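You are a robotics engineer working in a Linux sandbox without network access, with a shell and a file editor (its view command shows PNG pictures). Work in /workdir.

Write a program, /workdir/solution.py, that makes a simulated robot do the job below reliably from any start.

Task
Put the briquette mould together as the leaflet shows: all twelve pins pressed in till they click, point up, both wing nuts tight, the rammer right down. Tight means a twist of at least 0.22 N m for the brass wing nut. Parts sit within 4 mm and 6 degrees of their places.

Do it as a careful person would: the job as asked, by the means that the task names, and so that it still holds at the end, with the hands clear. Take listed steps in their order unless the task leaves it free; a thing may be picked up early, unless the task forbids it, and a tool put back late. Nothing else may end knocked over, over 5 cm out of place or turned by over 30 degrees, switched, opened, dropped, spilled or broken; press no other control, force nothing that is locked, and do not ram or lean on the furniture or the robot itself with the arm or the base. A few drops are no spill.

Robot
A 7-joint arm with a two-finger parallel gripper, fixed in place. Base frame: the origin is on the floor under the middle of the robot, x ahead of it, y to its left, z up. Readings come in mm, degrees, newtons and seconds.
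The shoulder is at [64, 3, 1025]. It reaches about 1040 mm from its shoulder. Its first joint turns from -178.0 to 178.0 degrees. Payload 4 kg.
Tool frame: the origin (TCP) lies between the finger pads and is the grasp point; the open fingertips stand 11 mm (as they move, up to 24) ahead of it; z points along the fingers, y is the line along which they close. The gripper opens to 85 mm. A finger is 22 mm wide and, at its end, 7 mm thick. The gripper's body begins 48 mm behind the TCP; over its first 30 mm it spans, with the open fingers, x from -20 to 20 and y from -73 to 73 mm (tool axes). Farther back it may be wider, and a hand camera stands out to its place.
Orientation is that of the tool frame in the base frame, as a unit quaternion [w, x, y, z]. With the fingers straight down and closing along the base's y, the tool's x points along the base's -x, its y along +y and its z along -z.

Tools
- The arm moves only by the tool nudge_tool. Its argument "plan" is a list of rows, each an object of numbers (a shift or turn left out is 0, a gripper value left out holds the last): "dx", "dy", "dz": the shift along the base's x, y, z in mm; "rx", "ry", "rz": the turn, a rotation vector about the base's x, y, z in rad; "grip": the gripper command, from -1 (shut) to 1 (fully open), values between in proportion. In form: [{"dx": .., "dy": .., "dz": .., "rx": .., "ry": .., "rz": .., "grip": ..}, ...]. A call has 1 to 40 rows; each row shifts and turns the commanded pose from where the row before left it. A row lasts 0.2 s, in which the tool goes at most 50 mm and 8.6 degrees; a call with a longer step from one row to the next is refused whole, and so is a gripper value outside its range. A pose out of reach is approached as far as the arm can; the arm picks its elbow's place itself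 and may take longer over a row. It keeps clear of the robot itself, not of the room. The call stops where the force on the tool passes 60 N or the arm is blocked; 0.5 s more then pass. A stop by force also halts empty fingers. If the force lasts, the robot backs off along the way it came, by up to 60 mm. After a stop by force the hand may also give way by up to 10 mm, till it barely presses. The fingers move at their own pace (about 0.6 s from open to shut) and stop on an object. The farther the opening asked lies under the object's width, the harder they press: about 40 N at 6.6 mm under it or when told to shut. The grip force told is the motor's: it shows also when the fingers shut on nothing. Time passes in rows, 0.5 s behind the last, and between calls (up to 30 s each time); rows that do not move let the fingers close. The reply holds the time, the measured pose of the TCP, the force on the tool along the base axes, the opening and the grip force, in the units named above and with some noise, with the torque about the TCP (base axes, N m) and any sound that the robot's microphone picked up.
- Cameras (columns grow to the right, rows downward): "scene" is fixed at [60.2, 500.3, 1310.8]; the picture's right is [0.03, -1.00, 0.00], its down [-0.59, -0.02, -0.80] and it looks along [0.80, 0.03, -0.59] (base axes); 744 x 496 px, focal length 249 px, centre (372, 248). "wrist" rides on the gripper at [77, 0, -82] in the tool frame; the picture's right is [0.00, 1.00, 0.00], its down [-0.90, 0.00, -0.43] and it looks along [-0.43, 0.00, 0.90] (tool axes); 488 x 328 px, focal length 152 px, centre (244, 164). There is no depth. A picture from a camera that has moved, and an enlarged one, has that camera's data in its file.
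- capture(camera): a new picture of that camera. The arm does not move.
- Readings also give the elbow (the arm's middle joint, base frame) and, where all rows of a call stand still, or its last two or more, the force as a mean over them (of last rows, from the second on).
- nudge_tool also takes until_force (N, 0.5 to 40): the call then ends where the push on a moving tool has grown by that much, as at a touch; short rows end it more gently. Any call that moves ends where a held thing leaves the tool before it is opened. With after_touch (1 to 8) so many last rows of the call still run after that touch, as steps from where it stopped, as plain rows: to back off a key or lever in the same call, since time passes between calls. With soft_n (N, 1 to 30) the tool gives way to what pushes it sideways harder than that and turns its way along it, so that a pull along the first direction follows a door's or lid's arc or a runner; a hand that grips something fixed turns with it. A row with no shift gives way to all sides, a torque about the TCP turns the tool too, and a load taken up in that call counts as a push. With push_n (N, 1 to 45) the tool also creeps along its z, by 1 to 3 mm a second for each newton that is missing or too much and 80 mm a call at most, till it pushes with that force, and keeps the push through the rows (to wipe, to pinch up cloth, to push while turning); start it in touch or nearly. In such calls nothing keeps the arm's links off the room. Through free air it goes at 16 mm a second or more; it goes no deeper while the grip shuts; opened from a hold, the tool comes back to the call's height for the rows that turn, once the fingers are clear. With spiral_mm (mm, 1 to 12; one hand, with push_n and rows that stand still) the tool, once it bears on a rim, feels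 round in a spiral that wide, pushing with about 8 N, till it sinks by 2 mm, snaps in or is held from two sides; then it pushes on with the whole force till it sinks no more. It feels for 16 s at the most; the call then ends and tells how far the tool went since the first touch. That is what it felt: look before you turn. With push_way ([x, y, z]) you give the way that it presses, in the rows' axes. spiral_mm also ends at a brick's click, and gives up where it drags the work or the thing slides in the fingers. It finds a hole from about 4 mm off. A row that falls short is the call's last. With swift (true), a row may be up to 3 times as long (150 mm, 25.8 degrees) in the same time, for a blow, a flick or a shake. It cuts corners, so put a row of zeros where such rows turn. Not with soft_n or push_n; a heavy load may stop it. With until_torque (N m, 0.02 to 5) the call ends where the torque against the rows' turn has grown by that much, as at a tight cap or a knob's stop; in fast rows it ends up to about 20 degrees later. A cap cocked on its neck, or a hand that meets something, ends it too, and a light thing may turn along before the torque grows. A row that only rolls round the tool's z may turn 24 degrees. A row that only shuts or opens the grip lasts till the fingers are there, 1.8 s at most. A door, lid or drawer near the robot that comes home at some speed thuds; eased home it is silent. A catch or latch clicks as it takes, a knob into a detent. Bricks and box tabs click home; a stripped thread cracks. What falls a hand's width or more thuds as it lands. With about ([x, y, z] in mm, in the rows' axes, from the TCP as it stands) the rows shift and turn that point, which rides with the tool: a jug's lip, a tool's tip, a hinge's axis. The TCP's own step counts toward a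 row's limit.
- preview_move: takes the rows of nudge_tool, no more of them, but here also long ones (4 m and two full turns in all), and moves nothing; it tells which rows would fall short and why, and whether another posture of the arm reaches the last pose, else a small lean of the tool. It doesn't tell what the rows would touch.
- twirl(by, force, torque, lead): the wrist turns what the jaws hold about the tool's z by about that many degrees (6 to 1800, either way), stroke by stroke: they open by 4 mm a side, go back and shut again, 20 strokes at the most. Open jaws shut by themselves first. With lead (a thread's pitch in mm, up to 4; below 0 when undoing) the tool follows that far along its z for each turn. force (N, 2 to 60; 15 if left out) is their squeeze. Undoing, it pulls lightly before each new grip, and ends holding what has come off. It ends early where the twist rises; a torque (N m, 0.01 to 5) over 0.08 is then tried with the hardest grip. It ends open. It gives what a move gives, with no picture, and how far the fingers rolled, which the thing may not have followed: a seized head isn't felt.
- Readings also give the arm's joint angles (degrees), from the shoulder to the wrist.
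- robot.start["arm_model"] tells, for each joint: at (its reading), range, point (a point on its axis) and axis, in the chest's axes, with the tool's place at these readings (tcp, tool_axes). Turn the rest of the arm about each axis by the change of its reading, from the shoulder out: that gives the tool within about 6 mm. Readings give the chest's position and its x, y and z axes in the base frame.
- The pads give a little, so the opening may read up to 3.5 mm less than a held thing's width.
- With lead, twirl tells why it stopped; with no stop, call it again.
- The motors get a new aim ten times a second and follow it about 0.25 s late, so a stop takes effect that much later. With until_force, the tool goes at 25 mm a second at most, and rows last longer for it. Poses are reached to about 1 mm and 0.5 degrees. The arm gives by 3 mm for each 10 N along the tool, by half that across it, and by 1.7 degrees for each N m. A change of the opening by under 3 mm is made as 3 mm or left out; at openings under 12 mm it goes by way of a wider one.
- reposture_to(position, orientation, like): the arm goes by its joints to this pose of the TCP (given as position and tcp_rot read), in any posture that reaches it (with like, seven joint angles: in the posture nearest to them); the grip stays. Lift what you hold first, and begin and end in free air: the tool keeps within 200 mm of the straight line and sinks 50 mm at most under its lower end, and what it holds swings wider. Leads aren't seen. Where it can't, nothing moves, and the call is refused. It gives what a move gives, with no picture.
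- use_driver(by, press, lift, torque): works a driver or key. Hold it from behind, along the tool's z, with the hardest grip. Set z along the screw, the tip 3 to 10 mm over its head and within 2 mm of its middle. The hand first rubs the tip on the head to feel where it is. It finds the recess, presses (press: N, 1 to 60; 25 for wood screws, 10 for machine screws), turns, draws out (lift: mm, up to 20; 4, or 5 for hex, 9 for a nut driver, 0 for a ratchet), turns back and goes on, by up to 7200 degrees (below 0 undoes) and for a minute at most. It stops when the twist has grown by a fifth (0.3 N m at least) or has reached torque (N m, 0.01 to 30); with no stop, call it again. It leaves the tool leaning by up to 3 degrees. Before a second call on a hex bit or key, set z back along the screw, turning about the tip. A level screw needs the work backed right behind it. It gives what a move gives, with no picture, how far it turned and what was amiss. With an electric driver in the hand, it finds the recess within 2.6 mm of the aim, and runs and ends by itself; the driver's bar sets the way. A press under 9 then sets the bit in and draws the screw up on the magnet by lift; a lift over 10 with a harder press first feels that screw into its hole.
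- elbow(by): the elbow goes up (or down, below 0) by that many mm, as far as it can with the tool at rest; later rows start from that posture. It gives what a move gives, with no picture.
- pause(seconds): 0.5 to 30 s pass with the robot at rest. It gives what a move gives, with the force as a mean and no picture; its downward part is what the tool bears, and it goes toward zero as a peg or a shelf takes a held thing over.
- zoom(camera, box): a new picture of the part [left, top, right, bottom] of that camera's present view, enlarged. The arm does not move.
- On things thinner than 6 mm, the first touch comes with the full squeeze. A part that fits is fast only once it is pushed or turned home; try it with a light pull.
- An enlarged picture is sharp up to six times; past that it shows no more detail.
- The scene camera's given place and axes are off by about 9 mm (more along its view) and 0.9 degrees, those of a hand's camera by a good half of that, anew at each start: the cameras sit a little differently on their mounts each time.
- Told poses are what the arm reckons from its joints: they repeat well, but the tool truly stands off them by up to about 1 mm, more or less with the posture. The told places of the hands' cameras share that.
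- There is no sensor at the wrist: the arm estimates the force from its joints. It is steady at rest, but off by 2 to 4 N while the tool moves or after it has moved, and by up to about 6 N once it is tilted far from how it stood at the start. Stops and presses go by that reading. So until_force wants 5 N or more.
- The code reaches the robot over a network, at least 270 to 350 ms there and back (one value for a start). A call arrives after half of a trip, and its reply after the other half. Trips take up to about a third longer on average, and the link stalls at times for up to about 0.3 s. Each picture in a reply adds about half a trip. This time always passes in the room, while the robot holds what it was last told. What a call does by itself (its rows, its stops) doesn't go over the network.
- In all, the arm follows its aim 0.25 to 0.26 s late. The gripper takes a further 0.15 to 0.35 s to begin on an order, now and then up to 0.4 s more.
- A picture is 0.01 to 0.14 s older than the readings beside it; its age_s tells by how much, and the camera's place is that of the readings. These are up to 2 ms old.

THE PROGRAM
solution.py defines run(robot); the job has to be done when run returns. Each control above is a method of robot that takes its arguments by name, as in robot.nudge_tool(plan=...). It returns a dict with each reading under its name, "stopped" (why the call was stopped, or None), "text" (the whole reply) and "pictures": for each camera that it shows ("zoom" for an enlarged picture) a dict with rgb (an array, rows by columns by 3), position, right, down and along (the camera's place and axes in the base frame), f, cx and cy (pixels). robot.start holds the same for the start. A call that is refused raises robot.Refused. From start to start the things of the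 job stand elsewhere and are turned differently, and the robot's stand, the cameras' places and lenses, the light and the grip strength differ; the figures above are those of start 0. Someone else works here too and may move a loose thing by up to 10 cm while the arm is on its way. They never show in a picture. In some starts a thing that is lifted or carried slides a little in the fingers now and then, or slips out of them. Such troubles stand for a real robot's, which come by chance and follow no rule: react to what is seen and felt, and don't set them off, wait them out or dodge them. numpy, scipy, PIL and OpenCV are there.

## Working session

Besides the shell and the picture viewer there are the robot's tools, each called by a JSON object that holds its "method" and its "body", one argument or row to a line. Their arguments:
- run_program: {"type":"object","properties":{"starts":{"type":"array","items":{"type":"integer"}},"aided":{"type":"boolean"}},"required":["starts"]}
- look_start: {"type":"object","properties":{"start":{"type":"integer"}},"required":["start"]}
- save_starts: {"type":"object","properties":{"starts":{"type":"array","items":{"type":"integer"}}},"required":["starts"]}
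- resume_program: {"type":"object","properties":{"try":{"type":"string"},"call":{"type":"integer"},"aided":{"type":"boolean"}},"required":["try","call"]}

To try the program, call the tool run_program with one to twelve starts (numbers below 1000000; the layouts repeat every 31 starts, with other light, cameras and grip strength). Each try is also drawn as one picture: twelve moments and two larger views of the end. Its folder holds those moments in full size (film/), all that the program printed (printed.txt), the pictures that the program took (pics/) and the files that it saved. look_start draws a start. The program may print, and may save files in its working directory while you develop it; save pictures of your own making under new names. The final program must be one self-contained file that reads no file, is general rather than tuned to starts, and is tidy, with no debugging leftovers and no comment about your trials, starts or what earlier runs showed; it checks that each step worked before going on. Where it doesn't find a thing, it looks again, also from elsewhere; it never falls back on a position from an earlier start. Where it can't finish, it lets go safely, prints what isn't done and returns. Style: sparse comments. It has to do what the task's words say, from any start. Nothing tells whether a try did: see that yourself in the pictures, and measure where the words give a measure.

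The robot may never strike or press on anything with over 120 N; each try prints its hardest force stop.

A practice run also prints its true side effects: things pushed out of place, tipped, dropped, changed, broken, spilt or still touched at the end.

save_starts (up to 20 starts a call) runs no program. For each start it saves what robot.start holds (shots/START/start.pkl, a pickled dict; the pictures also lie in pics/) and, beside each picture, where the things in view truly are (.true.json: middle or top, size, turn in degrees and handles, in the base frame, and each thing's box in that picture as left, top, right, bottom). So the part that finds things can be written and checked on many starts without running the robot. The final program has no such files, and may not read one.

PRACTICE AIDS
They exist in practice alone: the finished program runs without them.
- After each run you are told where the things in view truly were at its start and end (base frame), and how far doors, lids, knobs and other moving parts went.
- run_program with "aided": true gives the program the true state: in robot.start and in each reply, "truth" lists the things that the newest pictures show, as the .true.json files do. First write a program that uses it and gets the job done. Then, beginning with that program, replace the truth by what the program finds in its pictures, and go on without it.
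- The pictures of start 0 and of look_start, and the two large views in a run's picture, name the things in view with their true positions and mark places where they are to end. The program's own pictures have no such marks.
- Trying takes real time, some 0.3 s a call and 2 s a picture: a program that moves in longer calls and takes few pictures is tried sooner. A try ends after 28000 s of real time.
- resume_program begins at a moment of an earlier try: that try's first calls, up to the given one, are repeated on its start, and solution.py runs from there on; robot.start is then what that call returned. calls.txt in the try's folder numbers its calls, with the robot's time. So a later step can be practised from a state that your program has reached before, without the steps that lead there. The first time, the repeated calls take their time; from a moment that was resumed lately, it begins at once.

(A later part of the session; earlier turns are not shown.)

```bash
cd /workdir && cat src/d_part.py src/d_room.py src/d_nut.py src/e_arm.py
```

```text
# ---------------------------------------------------------------- parts that have tumbled

class Plate(Solid):
    """A solid whose first piece is a round plate with the twelve holes."""

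    def __init__(self, radius, thick, period, others):
        super().__init__([drum(radius, 0, thick, step=9)] + others)
        self.radius, self.thick, self.period = radius, thick, period
        self.holes, self.face = Shape(), Shape()
        for c in HOLES:
            self.holes.ring(c, 6.5, hole=True)
            self.face.ring(c, 6.5, hole=True)
        self.face.ring([0, 0, 0], radius)

    def seen_from(self, eye):
        outline, (P, along, out) = super().seen_from(eye), self.holes.seen_from(eye)
        if abs(eye[2]) < 0.3 * norm(eye):
            return outline
        return [np.r_[a, b] for a, b in zip(outline, (P + (eye[2] > 0) * self.thick * UP, along, out))]

    def spot(self, view, place, half=130, step=2.0):
        """Likely poses of the face that is toward the camera, however it slants, best first."""
        plane = facing(place, view.eye)
        rgb, valid, P = view.plan(plane, half, step)
        field, out, found = edge_field(rgb, valid, None), polar(1.0, np.arange(0, 360, 6))[:, :2], []
        for size in 1.13 ** np.arange(-2, 4):
            for slant in np.arccos(0.86 ** np.arange(8)):
                for a in np.linspace(0, 180, int(22 * np.sin(slant) * np.tan(slant) ** 0.5) + 1, endpoint=False):
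                    M = size * turn(*polar(np.degrees(slant), a))[:2, :2] / step
                    normals = out @ inv(M) @ [1, 1j]
                    hole, rim = (correlate(field, r * out @ M.T @ [1, 1j], (normals / abs(normals)) ** 2) for r in (6.5, self.radius))
                    hole = np.pad(hole, 32)
                    for roll in range(0, 90, 9):
                        corners = 32 + np.rint(apply(turn(z=roll), HOLES)[:, :2] @ M.T).astype(int)
                        score = 3 * rim + sum(hole[v:v + len(rim), u:u + len(rim)] for u, v in corners)
                        k = np.unravel_index(score.argmax(), score.shape)
                        found.append((score[k], view.eye + (P[k] - view.eye) / size, np.degrees(slant), a, roll))
        chosen = []
        for _, p, slant, a, roll in sorted(found, key=lambda f: -f[0]):
            if len(chosen) < 8 and sum(norm(view.project(p) - view.project(T[:3, 3])) < 15 for T in chosen) < 4:
                sight = facing(apply(inv(plane), p), apply(inv(plane), view.eye))
                chosen += [plane @ sight @ turn(*polar(s * slant, a)) @ turn(z=roll) for s in (-1, 1)]
        return chosen

    def find(self, views, near):
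        """The pose of the solid that the views show near that place, and the share of its edges that match."""
        loose, faces = (20, 20, 20, 15, 15, 15), []
        for view in views:
            faces += [fit([view], self.face, T, loose, (4, 3, 2, 1.5, 1)) for T in self.spot(view, near)]
        sides = [turn(z=a) @ side for a in range(0, self.period, 90) for side in (shift(z=-self.thick), turn(x=180))]
        return best_of(fit(views, self, T @ side, loose, (4, 3, 2, 1.5, 1))
                       for T, _ in sorted(faces, key=lambda f: -f[1])[:5] for side in sides)


LIFTER = Plate(58.8, LIFTER_THICK, 180, [box((-12.9, 12.9), (-85.8, 85.8), (0, LIFTER_THICK))]
               + [drum(7.6, LIFTER_THICK, POST_TOP, (0, y)) for y in (-POST_AT, POST_AT)])
RAMMER = Plate(49.8, 10.5, 90, [drum(5, 10.5, 90), drum(17, 90, 112)])
BARREL = Solid([drum(54.7, 0, BARREL_HIGH, step=9), box((-92.9, 92.9), (-13.8, 13.8), (BARREL_HIGH - 2.5, BARREL_HIGH))], redness)
BARREL_PATCH = Patch(BARREL, 40 * UP, lambda view, near: (redness(view.rgb) > 0.25) & (view.free > 0), (2500, 40000), (27, 9, 4, 2, 1.2),
                     [(0, 0), (180, 0)] + [(tip, roll) for tip in (35, 65, 90, 115, 145) for roll in range(0, 180, 30)])

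# ---------------------------------------------------------------- keeping clear

@lru_cache(64)
def finger_points(width, spacing=4.0):
    """Points on the pads and links of the fingers, in the tool frame."""
    tip, w = tip_ahead(width), width / 2
    knuckle, joint, root = np.array([[w + 7.7, tip - 44.5], [w + 25.7, tip - 51], [13.2, -77.5]])

    def link(*ends):
        return (np.array(ends)[:, None] + polar(6.5, np.arange(0, 360, 45))[:, :2]).reshape(-1, 2)
    points = []
    for half, outline in ((11, [(w, tip), (w + 7, tip), (w + 7, tip - 38), (w, tip - 38)]),
                          (7.5, [(w + 7, tip), (w + 13.5, tip - 5), (w + 13.5, tip - 38)]),
                          (15, link(knuckle, joint)), (15, link(joint, (54 + w / 5, -64 - w / 2))),
                          (20, link(0.8 * knuckle + 0.2 * root, root))):
        corners = np.array(outline)[ConvexHull(outline).vertices]
        for a, b in zip(corners, np.roll(corners, -1, 0)):
            points += [(x, *p) for p in np.linspace(a, b, int(norm(b - a) / spacing) + 1, endpoint=False)
                       for x in np.linspace(-half, half, int(2 * half / spacing) + 2)]
    return np.r_[points, np.multiply(points, [1, -1, 1])]


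BODY = np.concatenate([drum(r, z, z - 15) for r, z in ((40, -72), (44, -102), (45, -132), (48, -170), (48, -215), (48, -260), (48, -305))]
                      + [box((55, 68, 82, 96), (-22, -8, 8, 22), (-112, -90, -70))])


class Relief:
    """The height of everything known on the table, as two maps: a close one and one with room to spare."""
    CELL = 1.5

    def __init__(self, centre, table, pieces):
        self.corner = np.asarray(centre[:2]) - 750
        self.close = np.full((1000, 1000), table, np.float32)
        for P in sorted(pieces, key=lambda P: P[:, 2].max()):
            hull = cv2.convexHull(np.rint((P[:, :2] - self.corner) / self.CELL * 16).astype(np.int32))
            cv2.fillConvexPoly(self.close, hull, float(P[:, 2].max()), shift=4)
        self.roomy = cv2.dilate(self.close, cv2.getStructuringElement(cv2.MORPH_ELLIPSE, (17, 17)))
        self.close = cv2.dilate(self.close, cv2.getStructuringElement(cv2.MORPH_CROSS, (3, 3)))

    def height(self, P, roomy=False):
        k = np.clip(np.rint((P[..., :2] - self.corner) / self.CELL).astype(int), 0, 999)
        return (self.roomy if roomy else self.close)[k[..., 1], k[..., 0]]

    def above(self, P, roomy=False):
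        return (P[..., 2] - self.height(P, roomy)).min(-1)

    def hit(self, eye, p, above):
        """Where the line of sight to p comes down to that height over the things."""
        ray = np.linspace(eye, p + 0.1 * (p - eye), 300)
        return ray[np.argmax(ray[:, 2] < self.height(ray) + above)]

    def clearance(self, T, *widths):
        """How far the hand stays above things at this pose, at each of these openings."""
        fingers = np.concatenate([finger_points(w) for w in widths])
        return min(self.above(apply(T, fingers)), self.above(apply(T, BODY), True) - 4)


class Grasp:
    """A pose of the tool, the width that it shuts on, the opening it comes with, and its cost."""

    def __init__(self, tool, width, opening, cost=0.0):
        self.tool, self.width, self.opening, self.cost = tool, width, opening, cost


def tilt_of(tool):
    return 180 - lean_of(tool)


def tools_across(axis, tilts):
    """The orientations that close along the axis, leaning by each tilt, with the camera on the upper side."""
    for y in (axis / norm(axis), -axis / norm(axis)):
        z = y * y[2] - UP
        T = np.eye(4)
        T[:3, :3] = np.c_[np.cross(y, z) / norm(z), y, z / norm(z)]
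        for tilt in tilts:
            yield T @ turn(y=tilt)


def skin(pieces, spacing=1.2):
    """Points spread over the edges of convex pieces."""
    points = []
    for P in pieces:
        hull = ConvexHull(P)
        for face, others, plane in zip(hull.simplices, hull.neighbors, hull.equations):
            for k, other in enumerate(others):
                if plane[:3] @ hull.equations[other, :3] < 0.999:
                    a, b = P[np.delete(face, k)]
                    points.append(np.linspace(a, b, int(norm(b - a) / spacing) + 2))
    points = np.concatenate(points)
    return points[np.unique(np.rint(points / spacing), axis=0, return_index=True)[1]]


def pinches(points, centre, axis, width, relief, cost=0.0):
    """Grasps of a small part, given by points on it, that close along the axis about centre.

    A grasp costs less the deeper both contacts lie in the pads."""
    opening, tip = max(width + 9, 16), tip_ahead(width)
    fingers = np.r_[finger_points(width, 9.0), finger_points(opening, 9.0)]
    fingers = fingers[fingers[:, 2] > tip - 47]
    offsets = box(np.arange(-12, 13, 2.0), (0,), np.arange(0, 17, 1.0))
    found = []
    for R in tools_across(axis, range(-66, 67, 6)):
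        Q = (points - centre) @ R[:3, :3]
        depth = np.minimum(11 - abs(Q[:, 0] + offsets[:, :1]), offsets[:, 2:] - Q[:, 2])
        side = Q[:, 1]
        hold = np.minimum(*(np.max(depth, 1, where=(s * side > width / 2 - 1.0), initial=-9) for s in (-1, 1)))
        foul = np.max(depth, 1, where=abs(side) > width / 2 + 1.5, initial=-9)
        at = centre - (offsets * [1, 0, -1] + tip * UP) @ R[:3, :3].T
        room = relief.above(at[:, None] + apply(R, fingers))
        worth = np.where((foul < -1.2) & (room > 0.4), np.minimum(hold, 6) + 0.3 * np.minimum(room, 3) + 0.4 * np.minimum(-foul, 3), -9)
        k = worth.argmax()
        if worth[k] > 0 and hold[k] > 1.5:
            found.append(Grasp(shift(*at[k]) @ R, width, opening, cost - worth[k]))
    return found


# A wing nut: origin under its hub, z along the thread, x through the wings.
HUB_RADIUS, HUB_HIGH, WING_THICK = 8.3, 12.2, 3.7
WING = np.array([[7.0, 2.7], [13.8, 5.6], [20.6, 16.2], [18.8, 21.8], [12.3, 20.9], [7.0, 11.5]])
NUT_PIECES = [drum(HUB_RADIUS, 0, HUB_HIGH)] + [
    np.array([[s * x, y * WING_THICK / 2, z] for x, z in WING for y in (-1, 1)]) for s in (-1, 1)]
NUT_MIDDLE = np.array([0.0, 0.0, 11.0])
NUT = Solid(NUT_PIECES)
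BULK["nut"] = NUT_PIECES


def nut_holds(points):
    """Ways to shut the fingers on a nut: the points that they would meet, the direction, and how far that is askew."""
    yield points[np.hypot(points[:, 0], points[:, 1]) < HUB_RADIUS + 0.1], np.array([0.0, 1.0, 0.0]), 0
    for askew in (0, -17, 17):
        yield points[points[:, 2] > HUB_HIGH + 1], polar(1.0, askew), abs(askew)
    for s in (-1, 1):
        along = np.array([0.517 * s, 0, 0.856])
        for askew in (0, -16, 16, -32, 32, -48, 48):
            yield points[points @ along > 15], turn(*askew * along)[:3, :3] @ [0.856 * s, 0, -0.517], abs(askew)


def brass_spots(view):
    """Labels of the patches that are yellower than the wood, and the yellowness they were cut at."""
    b = brassiness(view.rgb) * (view.free > 0)
    warm = b[(b > 0.1) & (view.rgb[..., 0] > 1.15 * view.rgb[..., 1])]
    cut = max(np.median(warm) + 0.11, 0.3) if len(warm) > 0.1 * b.size else 0.33
    labels, _ = ndimage.label(ndimage.binary_closing(b > cut, iterations=1))
    return labels, b, cut


def with_glare(view, brass, scale):
    """Adds the small white patches that touch the brass."""
    pale = view.rgb.min(2)
    labels, count = ndimage.label((pale > 0.8 * view.rgb.max(2)) & (pale > 1.2 * np.median(pale)) & (view.free > 0))
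    small = np.bincount(labels.ravel()) < 300 * scale ** 2
    touching = np.isin(np.arange(count + 1), labels[ndimage.binary_dilation(brass, iterations=3)])
    return brass | (small & touching)[labels]


def spot_nuts(view, z):
    """Places at the height z where the picture shows brass of a nut's size."""
    labels, b, cut = brass_spots(view)
    brass = with_glare(view, labels > 0, view.f / (view.eye[2] - z))
    joined = ndimage.label(ndimage.binary_dilation(brass, iterations=2))[0] * brass
    found = []
    for k, part in enumerate(ndimage.find_objects(joined), 1):
        v, u = np.nonzero(joined[part] == k)
        uv = np.c_[u + part[1].start, v + part[0].start]
        p = view.on_plane(uv.mean(0), z)
        scale = view.scale(p)
        if 90 < len(uv) / scale ** 2 < 900 and np.ptp(uv, axis=0).max() / scale < 70 and b[uv[:, 1], uv[:, 0]].max() > cut + 0.1:
            found.append(p)
    return found


def brass(view, near):
    return with_glare(view, brass_spots(view)[0] > 0, view.scale(near))


NUT_PATCH = Patch(NUT, NUT_MIDDLE, brass, (70, 1200), (9, 4, 2, 1.2),
                  ((0, 0), (90, 0), (90, 30), (90, -30), (90, 65), (90, -65), (55, 0), (125, 0), (180, 0)))

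# ---------------------------------------------------------------- the arm

UPPER_ARM, FOREARM, WRIST_BACK, WRIST_REACH = 420.8, 314.3, 309.7, 722.0


class Arm:
    """Moves the tool between poses and takes pictures. aim is the pose last commanded."""

    def __init__(self, robot):
        self.robot, self.reply = robot, robot.start
        self.shoulder = np.array(robot.start["chest position"]) + [60.0, 0.0, 0.0]
        self.aim = self.pose
        self.wide = robot.start["pictures"]["wrist"]
        self.told_mount = inv(self.pose) @ View(self.wide).told
        self.mount = self.told_mount.copy()
        self.heard = ""

    @property
    def pose(self):
        T = shift(*self.reply["position"])
        T[:3, :3] = Rotation.from_quat(np.roll(self.reply["tcp_rot"], -1)).as_matrix()
        return T

    @property
    def width(self):
        return self.reply["gripper_width"]

    @property
    def clicked(self):
        return "snap" in self.heard or "click" in self.heard

    @property
    def wound_up(self):
        """True in a posture that leaves the wrist little room to turn."""
        joints = self.reply["joint angles"]
        return abs(joints[2]) > 60 or abs(joints[4]) > 90

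    def azimuth(self, p):
        return heading(np.asarray(p)[:2] - self.shoulder[:2])

    def wrist(self, T):
        return apply(T, [0, 0, -WRIST_BACK]) - self.shoulder

    def slack(self, T):
        """About how many mm the pose is from the arm's limits, with the elbow on top."""
        wrist = self.wrist(T)
        d = norm(wrist)
        slope = np.arcsin(wrist[2] / d) - np.arccos(np.clip((FOREARM ** 2 + d ** 2 - UPPER_ARM ** 2) / (2 * FOREARM * d), -1, 1))
        bend = np.degrees(np.arccos(np.clip(polar(np.cos(slope), heading(wrist), np.sin(slope)) @ T[:3, 2], -1, 1)))
        return min(WRIST_REACH - d, d - 285, 2 * (110 - bend))

    def within_reach(self, T):
        """The pose, if it is too far, leaning outward a little and then drawn in."""
        def over(wrist):
            return max(norm(wrist[:2]) - np.sqrt(max((WRIST_REACH + 4) ** 2 - wrist[2] ** 2, 0)), 0)
        az = heading(self.wrist(T))
        T = moved(T, np.r_[0, 0, 0, polar(min(over(self.wrist(T)) / 5, 5), az - 90)])
        return shift(*polar(-over(self.wrist(T)), az)) @ T

    def eased(self, T):
        """The pose, set more upright as far as the arm needs it."""
        upright = between(T, down(T[:3, 3], self.roll_of(T)))
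        poses = (self.within_reach(moved(T, s * upright)) for s in np.linspace(0, 1, 13))
        return next((P for P in poses if self.slack(P) > -6), T)

    def roll_of(self, T):
        """The tool's yaw, unwrapped the way that the last joint can turn."""
        az = self.azimuth(T[:3, 3])
        return az + wrap(heading(T[:, 1]) + 90 - az)

    def path(self, A, B, step, angle):
        ya, yb = self.roll_of(A), self.roll_of(B)
        level = turn(z=-ya) @ A
        lean = between(level, turn(z=-yb) @ B)[3:]
        way = B[:3, 3] - A[:3, 3]
        n = int(max(norm(way) / step, (abs(yb - ya) + norm(lean)) / angle)) + 1
        out = []
        for s in np.arange(1, n + 1) / n:
            T = turn(z=ya + s * (yb - ya)) @ turn(*(s * lean)) @ level
            T[:3, 3] = A[:3, 3] + s * way
            out.append(self.within_reach(T) if norm(way) > 25 else T)
        return out

    def run(self, poses, width=None, **stops):
        """Sends the poses as rows. True if the tool was stopped on the way."""
        self.heard = ""
        for k in range(0, len(poses), 40):
            chunk, start = poses[k:k + 40], self.aim
            steps = [between(a, b) for a, b in zip([start] + chunk, chunk)]
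            rows = [dict(zip(("dx", "dy", "dz", "rx", "ry", "rz"), np.r_[d[:3], np.radians(d[3:])].tolist())) for d in steps]
            if width is not None:
                rows[0]["grip"] = float(np.clip(width / 42.5 - 1, -1, 1))
            try:
                self.reply = self.robot.nudge_tool(plan=rows, **stops)
            except self.robot.Refused as why:
                raise Snag(f"a move was refused ({why})") from why
            self.heard += str(self.reply.get("heard") or "")
            self.aim = chunk[-1]
            if self.reply["stopped"] or "out of reach" in self.reply["text"]:
                self.aim = self.stopped_at([start] + chunk) if stops else self.pose
                return True
        return False

    def stopped_at(self, poses):
        """The place on the commanded way that is nearest to where the tool stands."""
        here = self.pose
        fine = [moved(a, s * between(a, b)) for a, b in zip(poses, poses[1:]) for s in np.linspace(0, 1, 11)]
        return min(fine, key=lambda T: norm(between(T, here)))

    def move(self, *goals, width=None, step=45.0, angle=7.5, still=0, **stops):
        poses, at = [], self.aim
        for goal in goals:
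            poses += poses[-1:] + self.path(at, goal, step, angle)
            at = poses[-1]
        return self.run(poses + poses[-1:] * still, width, **stops)

    def settle(self):
        """In free air, takes up where the tool really comes to stand, which changes with posture and load."""
        error = between(self.aim, self.pose)
        self.aim = moved(self.aim, error if norm(error) > 0.9 else error / 2)

    def rise(self, by, width=None, step=30.0):
        self.move(shift(z=by) @ self.aim, width=width, step=step, still=1)
        self.settle()

    def grip(self, width):
        self.run([self.aim] * 2, width)
        return self.width

    def touch(self, depth, force=7.0, step=4.0):
        """Goes down by depth at most. True if it met something."""
        return self.move(shift(z=-depth) @ self.aim, step=step, until_force=force)

    def reposture(self, T):
        az = self.azimuth(T[:3, 3])
        q = np.roll(Rotation.from_matrix(T[:3, :3]).as_quat(), 1)
        try:
            self.reply = self.robot.reposture_to(position=T[:3, 3].tolist(), orientation=q.tolist(),
                                                 like=[az, 20, 0, 80, 0, 80, self.roll_of(T) - az])
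        except self.robot.Refused:
            return False
        self.aim = self.pose
        return True

    def look(self, target=None, radius=None):
        """A wrist picture, enlarged so that it just holds a ball of that radius about the target."""
        if target is None:
            pic = self.robot.capture(camera="wrist")["pictures"]["wrist"]
        else:
            wide = View(self.wide, self.pose, self.mount)
            size = np.array(wide.free.shape[::-1], float)
            uv = wide.project(np.asarray(target) + radius * (wide.pose[:3, :2] @ polar(1.0, np.arange(0, 360, 30))[:, :2].T).T)
            half = size / 2 * np.clip((np.ptp(uv, axis=0) / size).max(), 1 / 6, 1)
            mid = np.clip((uv.min(0) + uv.max(0)) / 2, half, size - half)
            pic = self.robot.zoom(camera="wrist", box=np.r_[mid - half, mid + half].round().astype(int).tolist())["pictures"]["zoom"]
        tool = View(pic).told @ inv(self.told_mount)
        tool[:3, 3] = self.reply["position"]
        return View(pic, tool, self.mount, self.width)

    def viewpoint(self, target, floor, side=0.0, lean=0.0):
        """A pose for looking at the target with the fingertips at the height floor.

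        side turns the view away from the robot's direction, lean slants it outward."""
        for yaw in self.azimuth(target) + side * np.array([1, 0.7, 0.4, 0]):
            for slant in lean + np.arange(0, 60, 4.0):
                for tilt in np.arange(max(slant - 10, 0), min(slant + 27, 66), 4.0):
                    T = down([0, 0, floor + 24], yaw, tilt)
                    eye = (T @ self.mount)[:3, 3]
                    T[:2, 3] = target[:2] - eye[:2] - polar((eye[2] - target[2]) * np.tan(np.radians(slant)), yaw)[:2]
                    if self.slack(T) > 0:
                        return T
        return self.eased(T)
```

```bash
cd /workdir && cat src/f_bench.py src/z_run.py
```

```text
# ---------------------------------------------------------------- the job

class Bench:
    """What is known of the table, and the moves that every step uses. things: name -> pose."""

    def __init__(self, robot):
        self.robot, self.arm = robot, Arm(robot)
        self.things = {}
        self.seated, self.fitted = set(), set()
        self.held, self.held_width, self.lost_at, self.put_off = None, 0.0, {}, {}
        self.tried, self.doubted = [], set()

    @property
    def base(self):
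        return self.things["base"]

    def level(self, above_base=0.0):
        return self.base[2, 3] + above_base

    def on_base(self, x, y, z=0.0):
        return apply(self.base, [x, y, z])

    def bulk(self, name, T=None):
        return [apply(self.things[name] if T is None else T, P) for P in BULK[name.split()[0]]]

    def relief(self, without=None, extra=()):
        pieces = [P for name in self.things if name != without for P in self.bulk(name)]
        pieces += [P for k in self.seated for P in self.bulk("pin", self.base @ shift(*HOLES[k] - PIN_DEPTH * UP))]
        return Relief(self.base[:3, 3], self.level(-BASE_THICK - BOARD_THICK), pieces + list(extra))

    def ceiling(self):
        return max(P[:, 2].max() for name in self.things for P in self.bulk(name))

    def go_over(self, goal, width):
        """Takes the empty hand up, over everything on the table, and down to the goal. True if it was stopped."""
        arm = self.arm
        hand = np.r_[finger_points(0), finger_points(85), BODY]
        top = max(self.level(STUD_TOP + 20 * ("barrel" in self.fitted)), self.ceiling())
        z = top + 16 - min((hand @ T[2, :3]).min() for T in (arm.aim, goal))
        way = [arm.eased(shift(z=z - T[2, 3]) @ T) for T in (arm.aim, goal) if T[2, 3] < z - 1]
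        return arm.move(*way, goal, width=width, still=2)

    def unwind(self):
        """High over the table, brings the arm back to a posture with the elbow on top."""
        arm = self.arm
        arm.move(arm.eased(shift(z=max(self.level(280) - arm.aim[2, 3], 1)) @ arm.aim), still=1)
        az = arm.azimuth(arm.aim[:3, 3])
        for reach, height in ((480, 280), (560, 330), (400, 330)) if arm.pose[2, 3] > self.level(200) else ():
            if arm.reposture(down(np.r_[arm.shoulder[:2], self.level(height)] + polar(reach, az), az)):
                return note('unwound', reach, arm.reply['joint angles'])  # dev
                return

    def travel(self, goal, width=None):
        arm = self.arm
        if arm.wound_up:
            self.unwind()
        stopped = self.go_over(goal, width)
        if not arm.reply["stopped"] and (stopped or arm.wound_up and tilt_of(goal) < 35):
            self.unwind()
            stopped = self.go_over(goal, width)
        if stopped:
            arm.rise(30)
            raise Snag("the hand was stopped on its way")
        arm.settle()

    def view(self, target, radius, side=0.0, lean=0.0, above=STUD_TOP + 25, width=None):
        self.travel(self.arm.viewpoint(target, max(self.level(above), self.ceiling() + 8), side, lean), width)
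        return self.arm.look(target, radius)

    def low_way(self, goal, vias, relief, points):
        """Poses from here by the vias to above the goal, at each place just high enough for those tool points."""
        arm = self.arm
        stops = np.array([arm.aim[:3, 3], *vias, goal[:3, 3]])
        along = np.r_[0, np.cumsum(gap(stops[1:], stops[:-1]) + 1e-3)]
        poses = [arm.aim] + arm.path(arm.aim, goal, 8 * max(norm(stops[-1] - stops[0]), 1) / max(along[-1], 8), 3.0)
        s = np.linspace(0, along[-1], len(poses))
        places = np.c_[np.interp(s, along, stops[:, 0]), np.interp(s, along, stops[:, 1]), np.zeros(len(s))]
        poses = [shift(*(p - T[:3, 3])) @ T for p, T in zip(places, poses)]
        need = np.array([16 - relief.above(apply(T, points), True) for T in poses])
        z = (need - 1.5 * np.maximum(abs(s[:, None] - s) - 12, 0)).max(1)
        z[0], z[-1] = max(z[0], stops[0, 2]), max(z[-1], stops[-1, 2])
        z = np.minimum(np.maximum.accumulate(z), np.maximum.accumulate(z[::-1])[::-1])
        return [shift(z=h) @ T for h, T in zip(z, poses)], z.mean() + 0.05 * along[-1]

    def carry(self, goal, routes=((),)):
        """Takes the held part to that pose of it, by the lowest route."""
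        arm, (name, held) = self.arm, self.held
        goal = arm.within_reach(goal @ inv(held))
        points = np.concatenate([finger_points(arm.width), BODY, *self.bulk(name, held)])
        relief = self.relief()
        way = min((self.low_way(goal, vias, relief, points) for vias in routes), key=lambda w: w[1])[0]
        rows = arm.path(arm.aim, way[0], 25, 7) + [way[0]]
        for T, after in zip(way[1:], way[2:]):
            d = between(rows[-1], after)
            if norm(d[:3]) > 22 or norm(d[3:]) > 7:
                rows += arm.path(rows[-1], arm.within_reach(T), 40, 8)
        rows += arm.path(rows[-1], arm.within_reach(way[-1]), 40, 8)
        stopped = arm.run(rows + rows[-1:] + arm.path(rows[-1], goal, 25, 7) + [goal] * 2)
        self.check_hold()
        if stopped:
            raise Snag(f"the {name} met something on its way")
        arm.settle()

    def check_hold(self):
        arm = self.arm
        if "left the tool" in (arm.reply["stopped"] or "") or arm.width < min(self.held_width - 4, 0.6 * self.held_width):
            name, held = self.held
            self.held, T = None, arm.pose @ held
            if name in ("lifter", "barrel", "rammer"):
                self.things[name] = stand(np.r_[T[:2, 3], self.relief().height(T[:3, 3] + disc(50)).max()], yaw_of(T))
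            else:
                self.lost_at[name.split()[0]] = T[:3, 3]
            note('DROP', name, arm.pose[:3, 3], arm.reply['stopped'], truth(name.split()[0], arm.pose[:3, 3], 200))  # dev
            raise Snag(f"the {name} slipped from the fingers")

    def can_reach(self, tool, rise=0.0):
        arm = self.arm
        return (tool[2, 0] > -0.75 and tilt_of(tool) < 68 and abs(arm.roll_of(tool) - arm.azimuth(tool[:3, 3])) < 150
                and all(arm.slack(T) > 0 for T in (tool, shift(z=rise) @ tool, tool @ shift(z=-35))))

    def choose(self, name, grasps, goals, rise=(30, 30), own=(), costs=None):
        """The cheapest grasp with which the hand can take the part and set it at one of the goals, that goal and the cost.

        A grasp that was tried in vain costs more."""
        arm, relief, best = self.arm, self.relief(name), (None, None, np.inf)
        start = self.relief(name, own) if len(own) else relief

        def strain(tool):
            return (tilt_of(tool) / 45) ** 2 + 0.004 * abs(arm.roll_of(tool) - arm.azimuth(tool[:3, 3]))

        def price(g):
            return g.cost + strain(g.tool) + 1.5 * sum((abs(T - g.tool)[:3] < (0.2, 0.2, 0.2, 8)).all() for T in self.tried)
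        for first, g in sorted(((price(g), g) for g in grasps), key=lambda pair: pair[0]):
            if first > best[2]:
                break
            if not self.can_reach(g.tool, rise[0]) or any(start.clearance(g.tool @ shift(z=-back), *widths) < 0.3 for back, widths in (
                    (0, (g.width, g.opening)), (15, (g.opening,)), (35, (g.opening,)))):
                continue
            relative = inv(self.things[name]) @ g.tool
            for goal, extra in zip(goals, costs or [0.0] * len(goals)):
                tool = goal @ relative
                cost = first + strain(tool) + extra
                if cost < best[2] and self.can_reach(tool, rise[1]) and relief.clearance(tool, g.width, g.width + 8) > 0.5:
                    best = g, goal, cost
        return best

    def free_spot(self, name, radius, near, lane=160):
        """The nearest place on the board, within easy reach, with that much room around it and a lane for the hand before it."""
        relief, board, shoulder = self.relief(name), self.things["board"], self.arm.shoulder
        spots = apply(board, box(np.arange(-440, 441, 10), np.arange(-170 + max(radius + 8, 62), 120, 10), (0,)))
        flat = abs(relief.height(spots[:, None] + disc(radius)) - board[2, 3]).max(1) < 1
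        toward = (shoulder - spots) * [1, 1, 0] / gap(spots, shoulder)[:, None]
        before = spots[:, None, None] + np.arange(0, lane + 1, 20)[:, None, None] * toward[:, None, None] + polar(35, np.arange(0, 360, 30))
        flat &= relief.height(before, True).max((1, 2)) < board[2, 3] + 30
        if not flat.any():
            raise Trouble("no free place on the board")
        return min(spots[flat], key=lambda p: gap(p, near) + 10 * max(gap(p, shoulder) - 690, 0))

    def look_at(self, name, T):
        points = np.concatenate(self.bulk(name, T))
        middle = (points.min(0) + points.max(0)) / 2
        return self.arm.look(middle, norm(points - middle, axis=1).max() + 8)

    def take(self, name, grasp, shape):
        """Checks that the part is still there, shuts the fingers on it and lifts it a little. False if they did not get it."""
        arm, before, known = self.arm, grasp.tool @ shift(z=-35), self.things[name]
        self.tried.append(grasp.tool)
        self.travel(before, grasp.opening)
        T, share = fit([self.look_at(name, known)], shape, known, (0.3, 0.3, 0.05, 0.05, 0.05, 0.5), (2, 1.5, 1))
        note('check', name, between(known, T), share)  # dev
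        if share < 0.28 or gap(T[:3, 3], known[:3, 3]) > 2.5:
            return False
        self.things[name], tool = T, T @ inv(known) @ grasp.tool
        arm.move(tool, step=5, still=1, until_force=12)
        off = between(tool, arm.pose)
        width = arm.grip(0) if norm(off[:3]) < 3 else -9
        note('take', name, off, 'tilt', tilt_of(grasp.tool), 'width', grasp.width, width, arm.reply['force'], truth(name.split()[0], self.things[name][:3, 3]))  # dev
        if not max(grasp.width - 5, 0.5) < width < grasp.width + 4:
            arm.grip(grasp.opening)
            arm.move(before)
            arm.settle()
            return False
        self.held, self.held_width = (name, inv(arm.pose) @ self.things.pop(name)), width
        arm.move(shift(z=22) @ arm.aim, step=10, still=1)
        self.check_hold()
        arm.settle()
        return True

    def lower(self, goal, force=8.0, beyond=6.0):
        """Lowers the held part onto that pose till it bears. Returns how far above it the part stopped."""
        arm, tool = self.arm, goal @ inv(self.held[1])
        arm.move(shift(z=arm.aim[2, 3] - tool[2, 3]) @ tool, step=14, angle=3, still=1)
        arm.move(shift(z=-beyond) @ tool, step=5, until_force=force)
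        self.check_hold()
        return arm.pose[2, 3] - tool[2, 3]

    def release(self, by=9.0, back=35.0):
        """Opens the fingers a little and draws them back along themselves."""
        arm, (name, held) = self.arm, self.held
        self.things[name], self.held = arm.pose @ held, None
        arm.grip(max(arm.width + by, 14))
        arm.move(arm.aim @ shift(z=-back), step=15, still=1)
        arm.settle()

    def set_down(self, goal):
        self.carry(shift(z=22) @ goal)
        left = self.lower(goal, 6.0, 8.0)
        note('set', self.held[0], left, self.arm.width, truth(self.held[0].split()[0], goal[:3, 3]))  # dev
        self.release()

    def let_go(self):
        """Sets down whatever the hand holds, as it is turned, and lifts the hand clear."""
        arm = self.arm
        try:
            if self.held:
                name, held = self.held
                points = np.concatenate(self.bulk(name, arm.pose @ held))
                foot = np.r_[points[:, :2].mean(0), points[:, 2].min()]
                spot = self.free_spot(name, gap(points, foot).max() + 25 * (name[:3] in ("pin", "nut")), foot, 0)
                self.set_down(shift(*spot - foot) @ arm.pose @ held)
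        except Trouble:
            if self.held:
                arm.touch(200, 6)
                self.release()
        arm.rise(40)

    def shove(self, name):
        """Sweeps a small part that the fingers can't grip toward open ground. False if there is no way to."""
        arm, relief, pieces = self.arm, self.relief(name), self.bulk(name)
        points, best = np.concatenate(pieces), (None, None, np.inf)
        foot = np.r_[points[:, :2].mean(0), max(points[:, 2].min(), relief.height(points).min())]
        for way in polar(1.0, np.arange(0, 360, 22.5)):
            start, end = foot + (((points - foot) @ way).min() - 15) * way, foot + 55 * way
            free = relief.height(np.linspace(foot + 12 * way, end, 9)[:, None] + disc(7)).max() < foot[2] + 4
            if free and apply(inv(self.things["board"]), end)[1] > min(apply(inv(self.things["board"]), foot)[1], -100):
                crowd = 6 * (relief.height(end + disc(70)) > foot[2] + 10).mean()
                tools = [down(start + (3 + tilt / 6) * UP, yaw, tilt) @ shift(z=-tip_ahead(0)) for yaw in range(0, 360, 30) for tilt in range(0, 61, 15)]
                option = self.choose(name, [Grasp(T, 0, 0, crowd) for T in tools], [shift(*70 * way) @ self.things[name]], own=pieces)
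                best = min(best, option, key=lambda found: found[2])
        push, goal, _ = best
        note('shove', name, push and (apply(inv(self.base), push.tool[:3, 3]), tilt_of(push.tool), apply(inv(self.base), goal[:3, 3])))  # dev
        if push is None:
            return False
        self.tried.append(push.tool)
        self.travel(push.tool @ shift(z=-35), 0)
        if not arm.move(push.tool, step=5, until_force=9):
            arm.move(goal @ inv(self.things[name]) @ push.tool, step=5, until_force=9)
            self.things[name] = moved(self.things[name], 0.8 * between(push.tool, arm.aim))
        arm.move(arm.aim @ shift(z=-35), step=15, still=1)
        arm.settle()
        return True

    def press_on(self, p, force=10.0):
        """Presses on that place with shut fingers. Returns the height at which they stopped."""
        arm = self.arm
        self.travel(down(p + (tip_ahead(0) + 25) * UP, arm.azimuth(p)), 0)
        arm.touch(110, force)
        z = arm.pose[2, 3] - tip_ahead(0)
        arm.rise(p[2] + 25 - z)
        return z

    # ---- the base

    def base_in(self, view, centre, half, step, heights):
        """Likely poses of the base, best first."""
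        found = sorted((f for dz in heights for f in search([view], base_shape(), centre + dz * UP, half, step)), key=lambda f: -f[1])
        return [T for k, (T, score) in enumerate(found)
                if score > 0.45 and all(gap(T[:3, 3], other[:3, 3]) > 90 for other, _ in found[:k])]

    def find_base(self):
        arm = self.arm
        ahead = np.array([550.0, 0.0, arm.shoulder[2] - 260])
        places = [T[:3, 3] for T in self.base_in(View(self.robot.start["pictures"]["scene"]), ahead, 800, 4.0, (-30, 0, 30))[:3]]
        places += [np.r_[arm.shoulder[:2], ahead[2]] + polar(600, a) for a in (0, 30, 60, -30, -60, 90, -90)]
        for k, place in enumerate(places):
            T = arm.viewpoint(place, ahead[2] + 175, 0, -10)
            if k == 0:
                arm.reposture(T)
            arm.move(T, width=0, still=2)
            view = arm.look()
            for guess in self.base_in(view, np.r_[place[:2], ahead[2]], 300, 2.5, range(-45, 46, 15))[:2]:
                T, share = fit([view], base_shape(), guess, (30, 30, 30, 1, 1, 30), (10, 6, 4, 3))
                note('wrist', pp(T), share)  # dev
                if share > 0.7:
                    self.things["base"] = stand(T[:3, 3], arm.azimuth(T[:3, 3]) - 90 + wrap(yaw_of(T) - arm.azimuth(T[:3, 3]) + 90, 180))
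                    return True
        raise Trouble("the base was not found")

    def calibrate(self):
        """Finds the wrist camera's true mount from views of the base, and its height by a touch."""
        arm, views = self.arm, []
        for height, aside in ((185, [(55, -50, 125), (55, 50, 40), (55, -50, -40), (55, 50, -125)]),
                              (100, [(0, 0, -120), (0, 0, 120), (0, 0, 0)])):
            centre = self.on_base(0, 0)
            for x, y, side in aside:
                T = down(centre + height * UP, arm.azimuth(centre) + side) @ shift(-x, -y)
                arm.move(arm.within_reach(T), angle=8.3, still=2)
                views.append(arm.look(centre, 105))
            arm.mount[:] = arm.told_mount
            self.things["base"], share = calibrate(views, base_shape(), self.base, arm.mount)
            note('cal', pp(self.base), share, between(arm.told_mount, arm.mount))  # dev
            if share < 0.45:
                raise Trouble("the views of the base do not agree")
        arm.move(down(self.on_base(0, 0, 60), arm.roll_of(arm.aim)))
        if not arm.touch(65):
            raise Trouble("the base was not felt")
        error = arm.pose[2, 3] - tip_ahead(0) - self.level()
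        arm.mount[2, 3] -= error
        self.things["base"] = stand(self.base[:3, 3] + error * UP, yaw_of(self.base))
        note('touch', error, pp(self.base))  # dev
        arm.rise(120, width=30, step=45)
        return True

    def see_base(self, view=None):
        """Follows the base, which is loose, in a picture from where the hand is. False if it is not seen there."""
        view, T = view or self.arm.look(self.on_base(0, 0), 115), self.base
        for _ in range(3):
            last, (T, share) = T, fit([view], base_shape(self.seated, "barrel" in self.fitted), T, (0.5, 0.5, 0.05, 0.02, 0.02, 0.5))
            if norm(between(last, T)) < 1.5:
                break
        note('base', between(self.base, T)[[0, 1, 5]], share)  # dev
        if share > 0.5:
            self.things["base"] = stand(np.r_[T[:2, 3], self.level()], yaw_of(T))
        return share > 0.5




# ---------------------------------------------------------------- the leaflet

def run(robot):
    job = Job(robot)
    steps = [("find the base", job.find_base),
             ("calibrate the hand camera", job.calibrate),
             ("look over the board", job.survey),
             ("find the pins", job.find_pins),
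             ("press in the pins", job.press_pins),
             ("put the lifter over the pins", job.fit_lifter),
             ("check the pins", job.check_pins),
             ("find the wing nuts", job.find_nuts),
             ("put the barrel on", job.fit_barrel),
             ("put on the first wing nut", lambda: job.fit_nut("nut 0", STUD_AT)),
             ("put on the second wing nut", lambda: job.fit_nut("nut 1", -STUD_AT)),
             ("tighten the second wing nut", lambda: job.tighten("nut 1", -STUD_AT)),
             ("tighten the first wing nut", lambda: job.tighten("nut 0", STUD_AT)),
             ("check the second wing nut", lambda: job.tighten("nut 1", -STUD_AT)),
             ("push the rammer right down", job.fit_rammer)]
    for k, (what, step) in enumerate(steps):
        try:
            job.attempt(step)
            checkpoint(job, str(k))  # dev
        except (Trouble, robot.Refused) as why:
            job.let_go()
            print(f"Could not {what}: {why}.")
            print("Not done: " + "; ".join(name for name, _ in steps[k:]) + ".")
            return
    job.arm.rise(80, width=85)
    print("The mould is assembled.")
```

```bash
cd /workdir && sed -n 1,330p src/g_job.py
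```

```text
ASIDE = polar(np.repeat([0.0, 2.0, 0.0, 4.0], [1, 6, 1, 6]), np.arange(0, 840, 60))


class Job(Bench):
    """The steps of the leaflet."""
    SHAPES = {"lifter": lifter_shape(), "barrel": barrel_shape(), "rammer": rammer_shape()}

    # ---- finding the parts

    def survey(self):
        """Finds the board, and roughly what stands on it."""
        places = [self.on_base(x, 70, -BASE_THICK) for x in (-260, 20, 300)]
        views = [self.view(p, 900, 0, -12, 190, 0) for p in places]
        guess = self.base @ shift(0, 60, -BASE_THICK)
        T, share = fit(views, board_shape(), guess, (30, 30, 0.05, 0.02, 0.02, 30), (20, 10, 5, 3, 2))
        note('board', between(guess, T), share)  # dev
        self.things["board"] = stand(T[:3, 3], yaw_of(T)) if share > 0.5 else guess
        found = [(name, *f) for name in self.SHAPES for v, p in zip(views, places) for f in self.guesses(name, v, p, 260)]
        for name, T, score in sorted(found, key=lambda f: -f[2]):
            if name not in self.things and not self.taken(name, T):
                self.things[name] = T
                note('survey', name, pp(T), score, truth(name))  # dev
        return True

    def taken(self, name, T):
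        others = set(self.SHAPES) & set(self.things) - self.fitted - {name}
        return any(gap(T[:3, 3], self.things[other][:3, 3]) < 40 for other in others)

    def guesses(self, name, view, place, half, heights=(-BASE_THICK,)):
        """Likely poses of the part about that place and their scores, best first."""
        found = [f for z in heights for f in search([view], self.SHAPES[name], np.r_[place[:2], self.level(z)], half)]
        return sorted(((T, score - 0.15 * self.taken(name, T)) for T, score in found if score > 0.25), key=lambda f: -f[1])

    def places(self, name, likely):
        """Where to look for a part: where it was lost or is likely to be, then all over the board."""
        first = ([self.lost_at.pop(name)] if name in self.lost_at else []) + [likely]
        spots = [self.on_base(x, y) for y in (40, 190, -80) for x in (-380, -190, 0, 190, 380)]
        return [np.r_[p[:2], self.level(-BASE_THICK)] for p in first + sorted(spots, key=lambda p: gap(p, first[0]))]

    def measure(self, name, guess):
        """The part's pose from two close views, and the share of its edges that match."""
        shape, middle = self.SHAPES[name], apply(guess, [0, 0, 0.6 * self.SHAPES[name].level + 15 * (name == "rammer")])
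        views = [self.view(middle, 108, side, 16, guess[2, 3] - self.level() + 145, 0) for side in (-50, 50)]
        level = fit(views, shape, stand(guess[:3, 3], yaw_of(guess)), LEVEL, (8, 5, 3, 1.5, 1))
        best = fit(views, shape, guess, FREE, (8, 5, 3, 1.5, 1))
        for lean in polar(9.0, np.arange(0, 360, 60)) if max(best[1], level[1]) < 0.65 else ():
            best = max(best, fit(views, shape, moved(guess, np.r_[0, 0, 0, lean]), FREE, (10, 6, 4, 3, 1.5, 1)), key=lambda f: f[1])
        return level if level[1] > best[1] - 0.06 else best

    def locate(self, name):
        """Finds the part on the board or, where it may have fallen there, on the base."""
        for place in self.places(name, self.things.get(name, self.base)[:3, 3]):
            on_base = int(gap(place, self.base[:3, 3]) < 130)
            view = self.view(place, 190, 0, -5, 150, 0)
            guesses = self.guesses(name, view, place, 190, (-BASE_THICK, 0, 22, 45, 69)[:1 + 4 * on_base])
            for guess in [self.base @ SEATS[name]] * on_base + [T for T, _ in guesses[:2 + 2 * on_base]]:
                T, share = self.measure(name, guess)
                note('locate', name, pp(guess), pp(T), share, truth(name))  # dev
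                sunk = gap(T[:3, 3], self.base[:3, 3]) < 60 and T[2, 3] < self.level(SEATS[name][2, 3] - 4)
                if share > 0.43 + 0.12 * self.taken(name, T) and not sunk:
                    self.things[name] = T
                    return T
        raise Trouble(f"the {name} was not found")

    def keep_base(self):
        """With a part in the hand, makes sure of where the base is."""
        arm, (name, held) = self.arm, self.held
        view = arm.look(self.on_base(0, 0), 140)
        for P in self.bulk(name, arm.pose @ held):
            view.hide(P)
        if not self.see_base(view):
            self.let_go()
            self.follow_base()
            raise Snag("the base has moved")

    def follow_base(self):
        for side in (0, 40, -40):
            if self.see_base(self.view(self.on_base(0, 0), 115, side, 0, 135, 0)):
                return
            for T in self.base_in(self.arm.look(), self.on_base(0, 0), 200, 2.5, (0,))[:1]:
                self.things["base"] = T @ turn(z=180 * (abs(wrap(yaw_of(T) - yaw_of(self.base))) > 90))
        raise Trouble("the base was lost from sight")

    def hover(self, shape, goal):
        """Carries the part there, and looks how it sits in the fingers and where the base is."""
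        self.see_held(shape)
        self.carry(goal)
        self.see_held(shape)
        self.keep_base()

    def see_held(self, shape):
        arm, (name, held) = self.arm, self.held
        known = arm.pose @ held
        T, share = fit([self.look_at(name, known)], shape, known, (5, 5, 3, 5, 5, 10), (8, 5, 3, 1.5, 1))
        note('held', name, between(known, T), share, pp(T), truth(name, T[:3, 3], 70))  # dev
        if share > 0.5:
            self.held = name, inv(arm.pose) @ T
        return share > 0.5

    def slip_on(self, shape, seat, clear, stops):
        """Lowers the held part over the pins to its seat on the base, looking again at each height in stops."""
        for aside in ((0, 0), (1.5, 0), (-1.5, 0), (0, 1.5), (0, -1.5)):
            self.hover(shape, self.base @ shift(z=clear) @ seat)
            for height in stops:
                left = self.lower(self.base @ shift(*aside, height) @ seat, 10, 0 if height else 10)
                note('slip on', self.held[0], height, left, self.arm.reply['force'], truth(self.held[0]))  # dev
                if left > 8:
                    self.doubted = set(self.seated)
                    break
                if height == stops[-1]:
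                    return
                self.see_held(shape)
        raise Snag(f"the {self.held[0]} does not go down")

    def check_seat(self, name, presses):
        """True if the part is seen on its seat, or else felt there when it is pressed down at those points of it."""
        seat, middle = SEATS[name] @ turn(z=180 * (self.things[name][:3, 0] @ self.base[:3, 0] < 0)), shift(z=self.SHAPES[name].level)
        T, share = self.measure(name, self.base @ seat)
        off = between(self.base @ seat @ middle, T @ middle)
        note('seat', name, off, share, truth(name))  # dev
        seated = share > 0.45 and norm(off[:3]) < 3.5 and norm(off[3:]) < 4
        for _ in range(2):
            if not seated:
                self.follow_base()
                high = [self.press_on(p + 60 * UP) - p[2] for p in apply(self.base @ seat, presses)]
                note('felt', np.array(high))  # dev
                seated = np.abs(high).max() < 2.5
        if seated:
            self.things[name] = self.base @ seat
            self.fitted.add(name)
        return seated

    def over_seat(self, T):
        """True if a part with that pose lies in line with its seat, however high."""
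        return gap(T[:3, 3], self.base[:3, 3]) < 7 and abs(wrap(yaw_of(T) - yaw_of(self.base), 180)) < 6 and lean_of(T) < 15

    def attempt(self, step, tries=18):
        """Repeats a step till it says that it has worked."""
        why = "it did not work after several tries"
        for _ in range(tries):
            try:
                if step():
                    self.tried = []
                    return
            except Snag as snag:
                why = str(snag)
                note('SNAG', why)  # dev
                self.let_go()
        raise Trouble(why)

    # ---- the pins

    def pin_views(self, place):
        return [self.view(place, 135, side, lean, STUD_TOP + 55, 0) for side, lean in ((0, -12), (-45, 8), (45, 8))]

    def find_pins(self):
        for x, y in ((-230, 0), (230, 0), (-200, 130), (200, 130), (0, 160)):
            place = self.on_base(x, y, PIN_LENGTH - BASE_THICK)
            rack, score = find_rack(self.pin_views(place), place, 170)
            note('rack', pp(inv(self.base) @ rack), score)  # dev
            if score > 0.33:
                self.things["rack"] = rack
                for tip in apply(rack, RACK):
                    self.add_pin(stand(tip - PIN_LENGTH * UP))
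                return True
        raise Trouble("the pins were not found")

    def loose_pins(self):
        return [name for name in self.things if name.startswith("pin")]

    def add_pin(self, T):
        self.things[next(f"pin {k}" for k in range(99) if f"pin {k}" not in self.things)] = T

    def off_known_pins(self, *places):
        """True if none of the places lies in a pin or stud that is already known."""
        known = [self.things[name] for name in self.loose_pins()]
        known += [self.base @ shift(*HOLES[k] - PIN_DEPTH * UP) for k in self.seated]
        known += [self.base @ shift(x, 0, STUD_TOP - PIN_LENGTH) for x in (-STUD_AT, STUD_AT)]
        return all(off_pin(K, p) > 8 for K in known for p in places)

    def measure_pin(self, rough):
        """The pose of a pin not yet known that stands or lies about there, or None."""
        tip, middle = apply(rough, np.outer((PIN_LENGTH, 50), UP))
        views = [self.view(middle, 58, side, lean, 115, 0) for side, lean in ((-60, 22), (0, -8), (60, 22))]
        tips = find_tips(views, tip, 24, np.arange(-15, 16, 1.5)) if lean_of(rough) < 45 else []
        found = [(T, share - 0.58) for T, share in (fit_standing_pin(views, p) for p in list(filter(self.off_known_pins, tips))[:2]) if share]
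        if all(margin < 0.15 for _, margin in found):
            ground = Relief(middle, self.level(-BASE_THICK - BOARD_THICK), [self.bulk(name)[0] for name in ("board", "rack", "base")])
            T, share = fit_lying_pin(views, ground, middle)
            found.append((T, share - 0.4 - 0.15 * (lean_of(T) < 45)))
        note('measure pin', lean_of(rough) < 45, [(round(s, 2), apply(inv(self.base) @ T, [0, 0, 42.5]).round(), round(lean_of(T))) for T, s in found], truth('pin', middle, 22))  # dev
        found = [(T, margin) for T, margin in found if margin > 0 and self.off_known_pins(*apply(T, np.outer((10, 40, 70), UP)))]
        return max(found, key=lambda f: f[1])[0] if found else None

    def recount_pins(self, everywhere):
        """Looks for pins till all twelve are accounted for."""
        if not self.pins_missing():
            return
        self.follow_base()
        places = self.places("pin", self.base[:3, 3])
        places.insert(1, np.r_[self.things["rack"][:2, 3], places[0][2]])
        for place in places if everywhere else places[:3]:
            views, found = self.pin_views(place), []
            for rough in spot_pins(views, place, 135):
                mark = apply(rough, (PIN_LENGTH - 3 if lean_of(rough) < 45 else PIN_LENGTH / 2) * UP)
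                if self.off_known_pins(mark):
                    found.append((rough, mark, fit_standing_pin(views, mark + 3 * UP, ((0, 1), (7, 6)))[1] if lean_of(rough) < 45 else 0.62))
            for rough, mark, _ in sorted(found, key=lambda f: -f[2])[:5]:
                if self.off_known_pins(mark) and (T := self.measure_pin(rough)) is not None:
                    self.add_pin(T)
                    if not self.pins_missing():
                        return

    def pins_missing(self):
        return len(self.loose_pins()) + len(self.seated) < len(HOLES)

    def pin_spots(self, name, room, reach):
        """A few level places with that much room for a pin, and their costs.

        The best are near, within reach, away from the edge and from tall things, and open toward the robot."""
        relief, board = self.relief(name), self.things["board"]
        spots = np.r_[apply(board, box(np.arange(-420, 421, 15), np.arange(-110, 120, 15), (0,))),
                      apply(self.things["rack"], box((-44, 0, 44), (-25, 25), (-70,)))]

        def around(radius):
            return relief.height(spots[:, None] + disc(radius)) - spots[:, 2:]
        costs = (gap(spots, self.things[name][:3, 3]) / 300 + 0.03 * np.maximum(gap(spots, self.arm.shoulder) - reach, 0)
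                 + 0.5 * (around(85).max(1) > 30) + 0.03 * np.maximum(-70 - apply(inv(board), spots)[:, 1], 0))
        toward = (self.arm.shoulder - spots) * [1, 1, 0] / gap(spots, self.arm.shoulder)[:, None]
        for back in (70, 110, 150):
            costs += 0.7 * (relief.height((spots + back * toward)[:, None] + disc(40)).max(1) - spots[:, 2] > back - 50)
        costs[(abs(around(room)).max(1) > 1) | (around(45).max(1) > 30)] = np.inf
        chosen = []
        while len(chosen) < 4 and costs.min() < np.inf:
            chosen.append((spots[costs.argmin()], costs.min()))
            costs[gap(spots, chosen[-1][0]) < 80] = np.inf
        return chosen

    def right_pin(self, name):
        """Stands the pin where the hand can take it from above, or else lays it down flat end away. False if it can't be gripped."""
        rough = self.things.pop(name)
        self.lost_at["pin"], T = rough[:3, 3], self.measure_pin(rough)
        if T is None:
            return True
        relief, self.things[name], points = self.relief(), T, skin(PIN.pieces, 2.0)
        across = stand(T[:3, 3], heading(T[:, 2])) @ turn(y=lean_of(T))
        rolls = (0, -8, 8, -16, 16, -26, 26) if lean_of(T) > 60 else range(-80, 91, 20)
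        grasps = [g for z in (6, 14, 28, 42, 54, 64, 72) for roll in rolls for g in pinches(
            apply(T, points[abs(points[:, 2] - z) < 10]), apply(T, z * UP), (across @ turn(z=roll))[:3, 1], 12.0, relief, 0.03 * abs(z - 50))]
        axis = apply(T, np.outer(np.arange(0, 86, 5), UP))
        grasps = [g for g in grasps if not (abs(apply(shift(z=75) @ inv(g.tool), axis)) < (28, 40, 33)).all(1).any()]
        upright = [(stand(p, a), cost) for p, cost in self.pin_spots(name, 22, 690) for a in range(0, 360, 20)]
        lying = [(stand(p + 6 * UP, self.arm.azimuth(p) + 180 + a) @ turn(y=90) @ turn(z=roll) @ inv(across) @ T @ shift(z=-PIN_LENGTH / 2), cost + abs(a) / 30)
                 for p, cost in self.pin_spots(name, 52, 760) for a in (0, 25, -25, 50, -50, 90, -90, 180) for roll in (0, -20, 20)]
        for goals in (upright, lying):
            grasp, goal, _ = self.choose(name, grasps, [G for G, _ in goals], (15, 30), costs=[cost for _, cost in goals])
            note('right pin', name, len(grasps), grasp and (round(tilt_of(grasp.tool)), round(grasp.cost, 1), round(lean_of(goal)), apply(inv(self.base), goal[:3, 3]).round()))  # dev
            if grasp:
                if self.take(name, grasp, PIN):
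                    self.set_down(goal)
                return True
        return False

    def hole_yaw(self, k):
        """The fingers close along the ring of holes; the pin sits in them toward its middle."""
        inward = heading(self.on_base(0, 0) - apply(self.base, HOLES[k]))
        facing = abs(wrap(inward - self.arm.azimuth(self.on_base(0, 0)))) < 90
        return (inward, 4.0) if facing else (inward + 180, -4.0)

    def take_pin(self, name, k):
        """Takes a standing pin by its top, in the way that suits the hole. False if the pin is not yet in the hand."""
        arm, relief, known = self.arm, self.relief(name), self.things[name]
        top = known @ stand(PIN_LENGTH * UP, -yaw_of(known))
        yaw, offset = self.hole_yaw(k)

        def grasp(above=0.0):
            return top @ down([0, 0, above - PIN_GRIP], yaw, tilt) @ shift(-offset, 0, -tip_ahead(12))
        ways = [(0, yaw + a) for a in (0, 30, -30, 60, -60, 90, -90)] + [(t, arm.azimuth(top[:3, 3])) for t in (6, 10, 14)]
        for tilt, yaw in ways if lean_of(known) < 30 else ():
            if self.can_reach(grasp(), 80) and relief.clearance(grasp(), 12, 26) > 0.5:
                break
        else:
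            if not self.right_pin(name) and not self.in_the_way(name):
                self.put_off[name] = len(self.seated)
            return False
        self.travel(grasp(PIN_GRIP + 32), 26)
        view = arm.look(apply(top, -15 * UP), 25)
        top, share = fit([view], standing_pin_shape(), top, (9, 9, 0.05, 0.5, 0.5, 0.01), (3, 2, 1, 0.7))
        note('pin', name, top[:3, 3] - apply(known, 85 * UP), lean_of(top), share, 'tilt', tilt)  # dev
        self.lost_at["pin"] = self.things.pop(name)[:3, 3]
        if share < 0.45:
            return False
        arm.move(grasp(), step=25, still=1)
        if not 8 < arm.grip(0) < 14:
            arm.grip(26)
            arm.rise(PIN_GRIP + 30)
            return False
        H = inv(arm.pose) @ top @ shift(z=-PIN_LENGTH)
        self.held = name, shift(H[0, 3], 0, H[2, 3]) @ turn(y=heading(-H[[2, 0], 2])) @ turn(x=180)
        self.held_width = arm.width
        arm.move(shift(*28 * top[:3, 2]) @ arm.aim, step=14)
        self.check_hold()
        return True

    def set_pin(self, k):
        """Brings the held pin in from the side, low over the base, and presses it into the hole."""
        arm, corner = self.arm, np.sign(HOLES[k])

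        def over(height, aside=(0, 0)):
            return stand(apply(self.base, HOLES[k] + np.r_[aside[:2], height]), self.hole_yaw(k)[0])
        side = np.sign(apply(inv(self.base), arm.aim[:3, 3])[0])
        lane = [self.on_base(side * 125, corner[1] * 45), self.on_base(side * 60, corner[1] * 45)]
        around = [self.on_base(x * side, corner[1] * 66) for x in (30, -25)]
        beside = np.maximum(HOLES[k] + 27 * corner, (-99, -42, 0)) - HOLES[k]
        self.carry(over(26, beside), [(), lane, lane + around, lane[1:], lane[1:] + around])
        if not self.see_base():
            self.carry(over(PIN_LENGTH + 20))
            self.keep_base()
            self.carry(over(26, beside))
        rim = PIN_DEPTH
        for aside in ASIDE:
            left = self.lower(over(-PIN_DEPTH, aside), 12, 10)
            note('in', k, left, arm.heard, arm.reply['force'])  # dev
            clicked, rim, z = arm.clicked, max(rim, left), arm.pose[2, 3]
            if clicked or left < rim - 4:
                clicked = (clicked or self.push(22, 13)) | self.push(22, 13)
                self.check_hold()
                if clicked or left + arm.pose[2, 3] - z < rim - 8:
```

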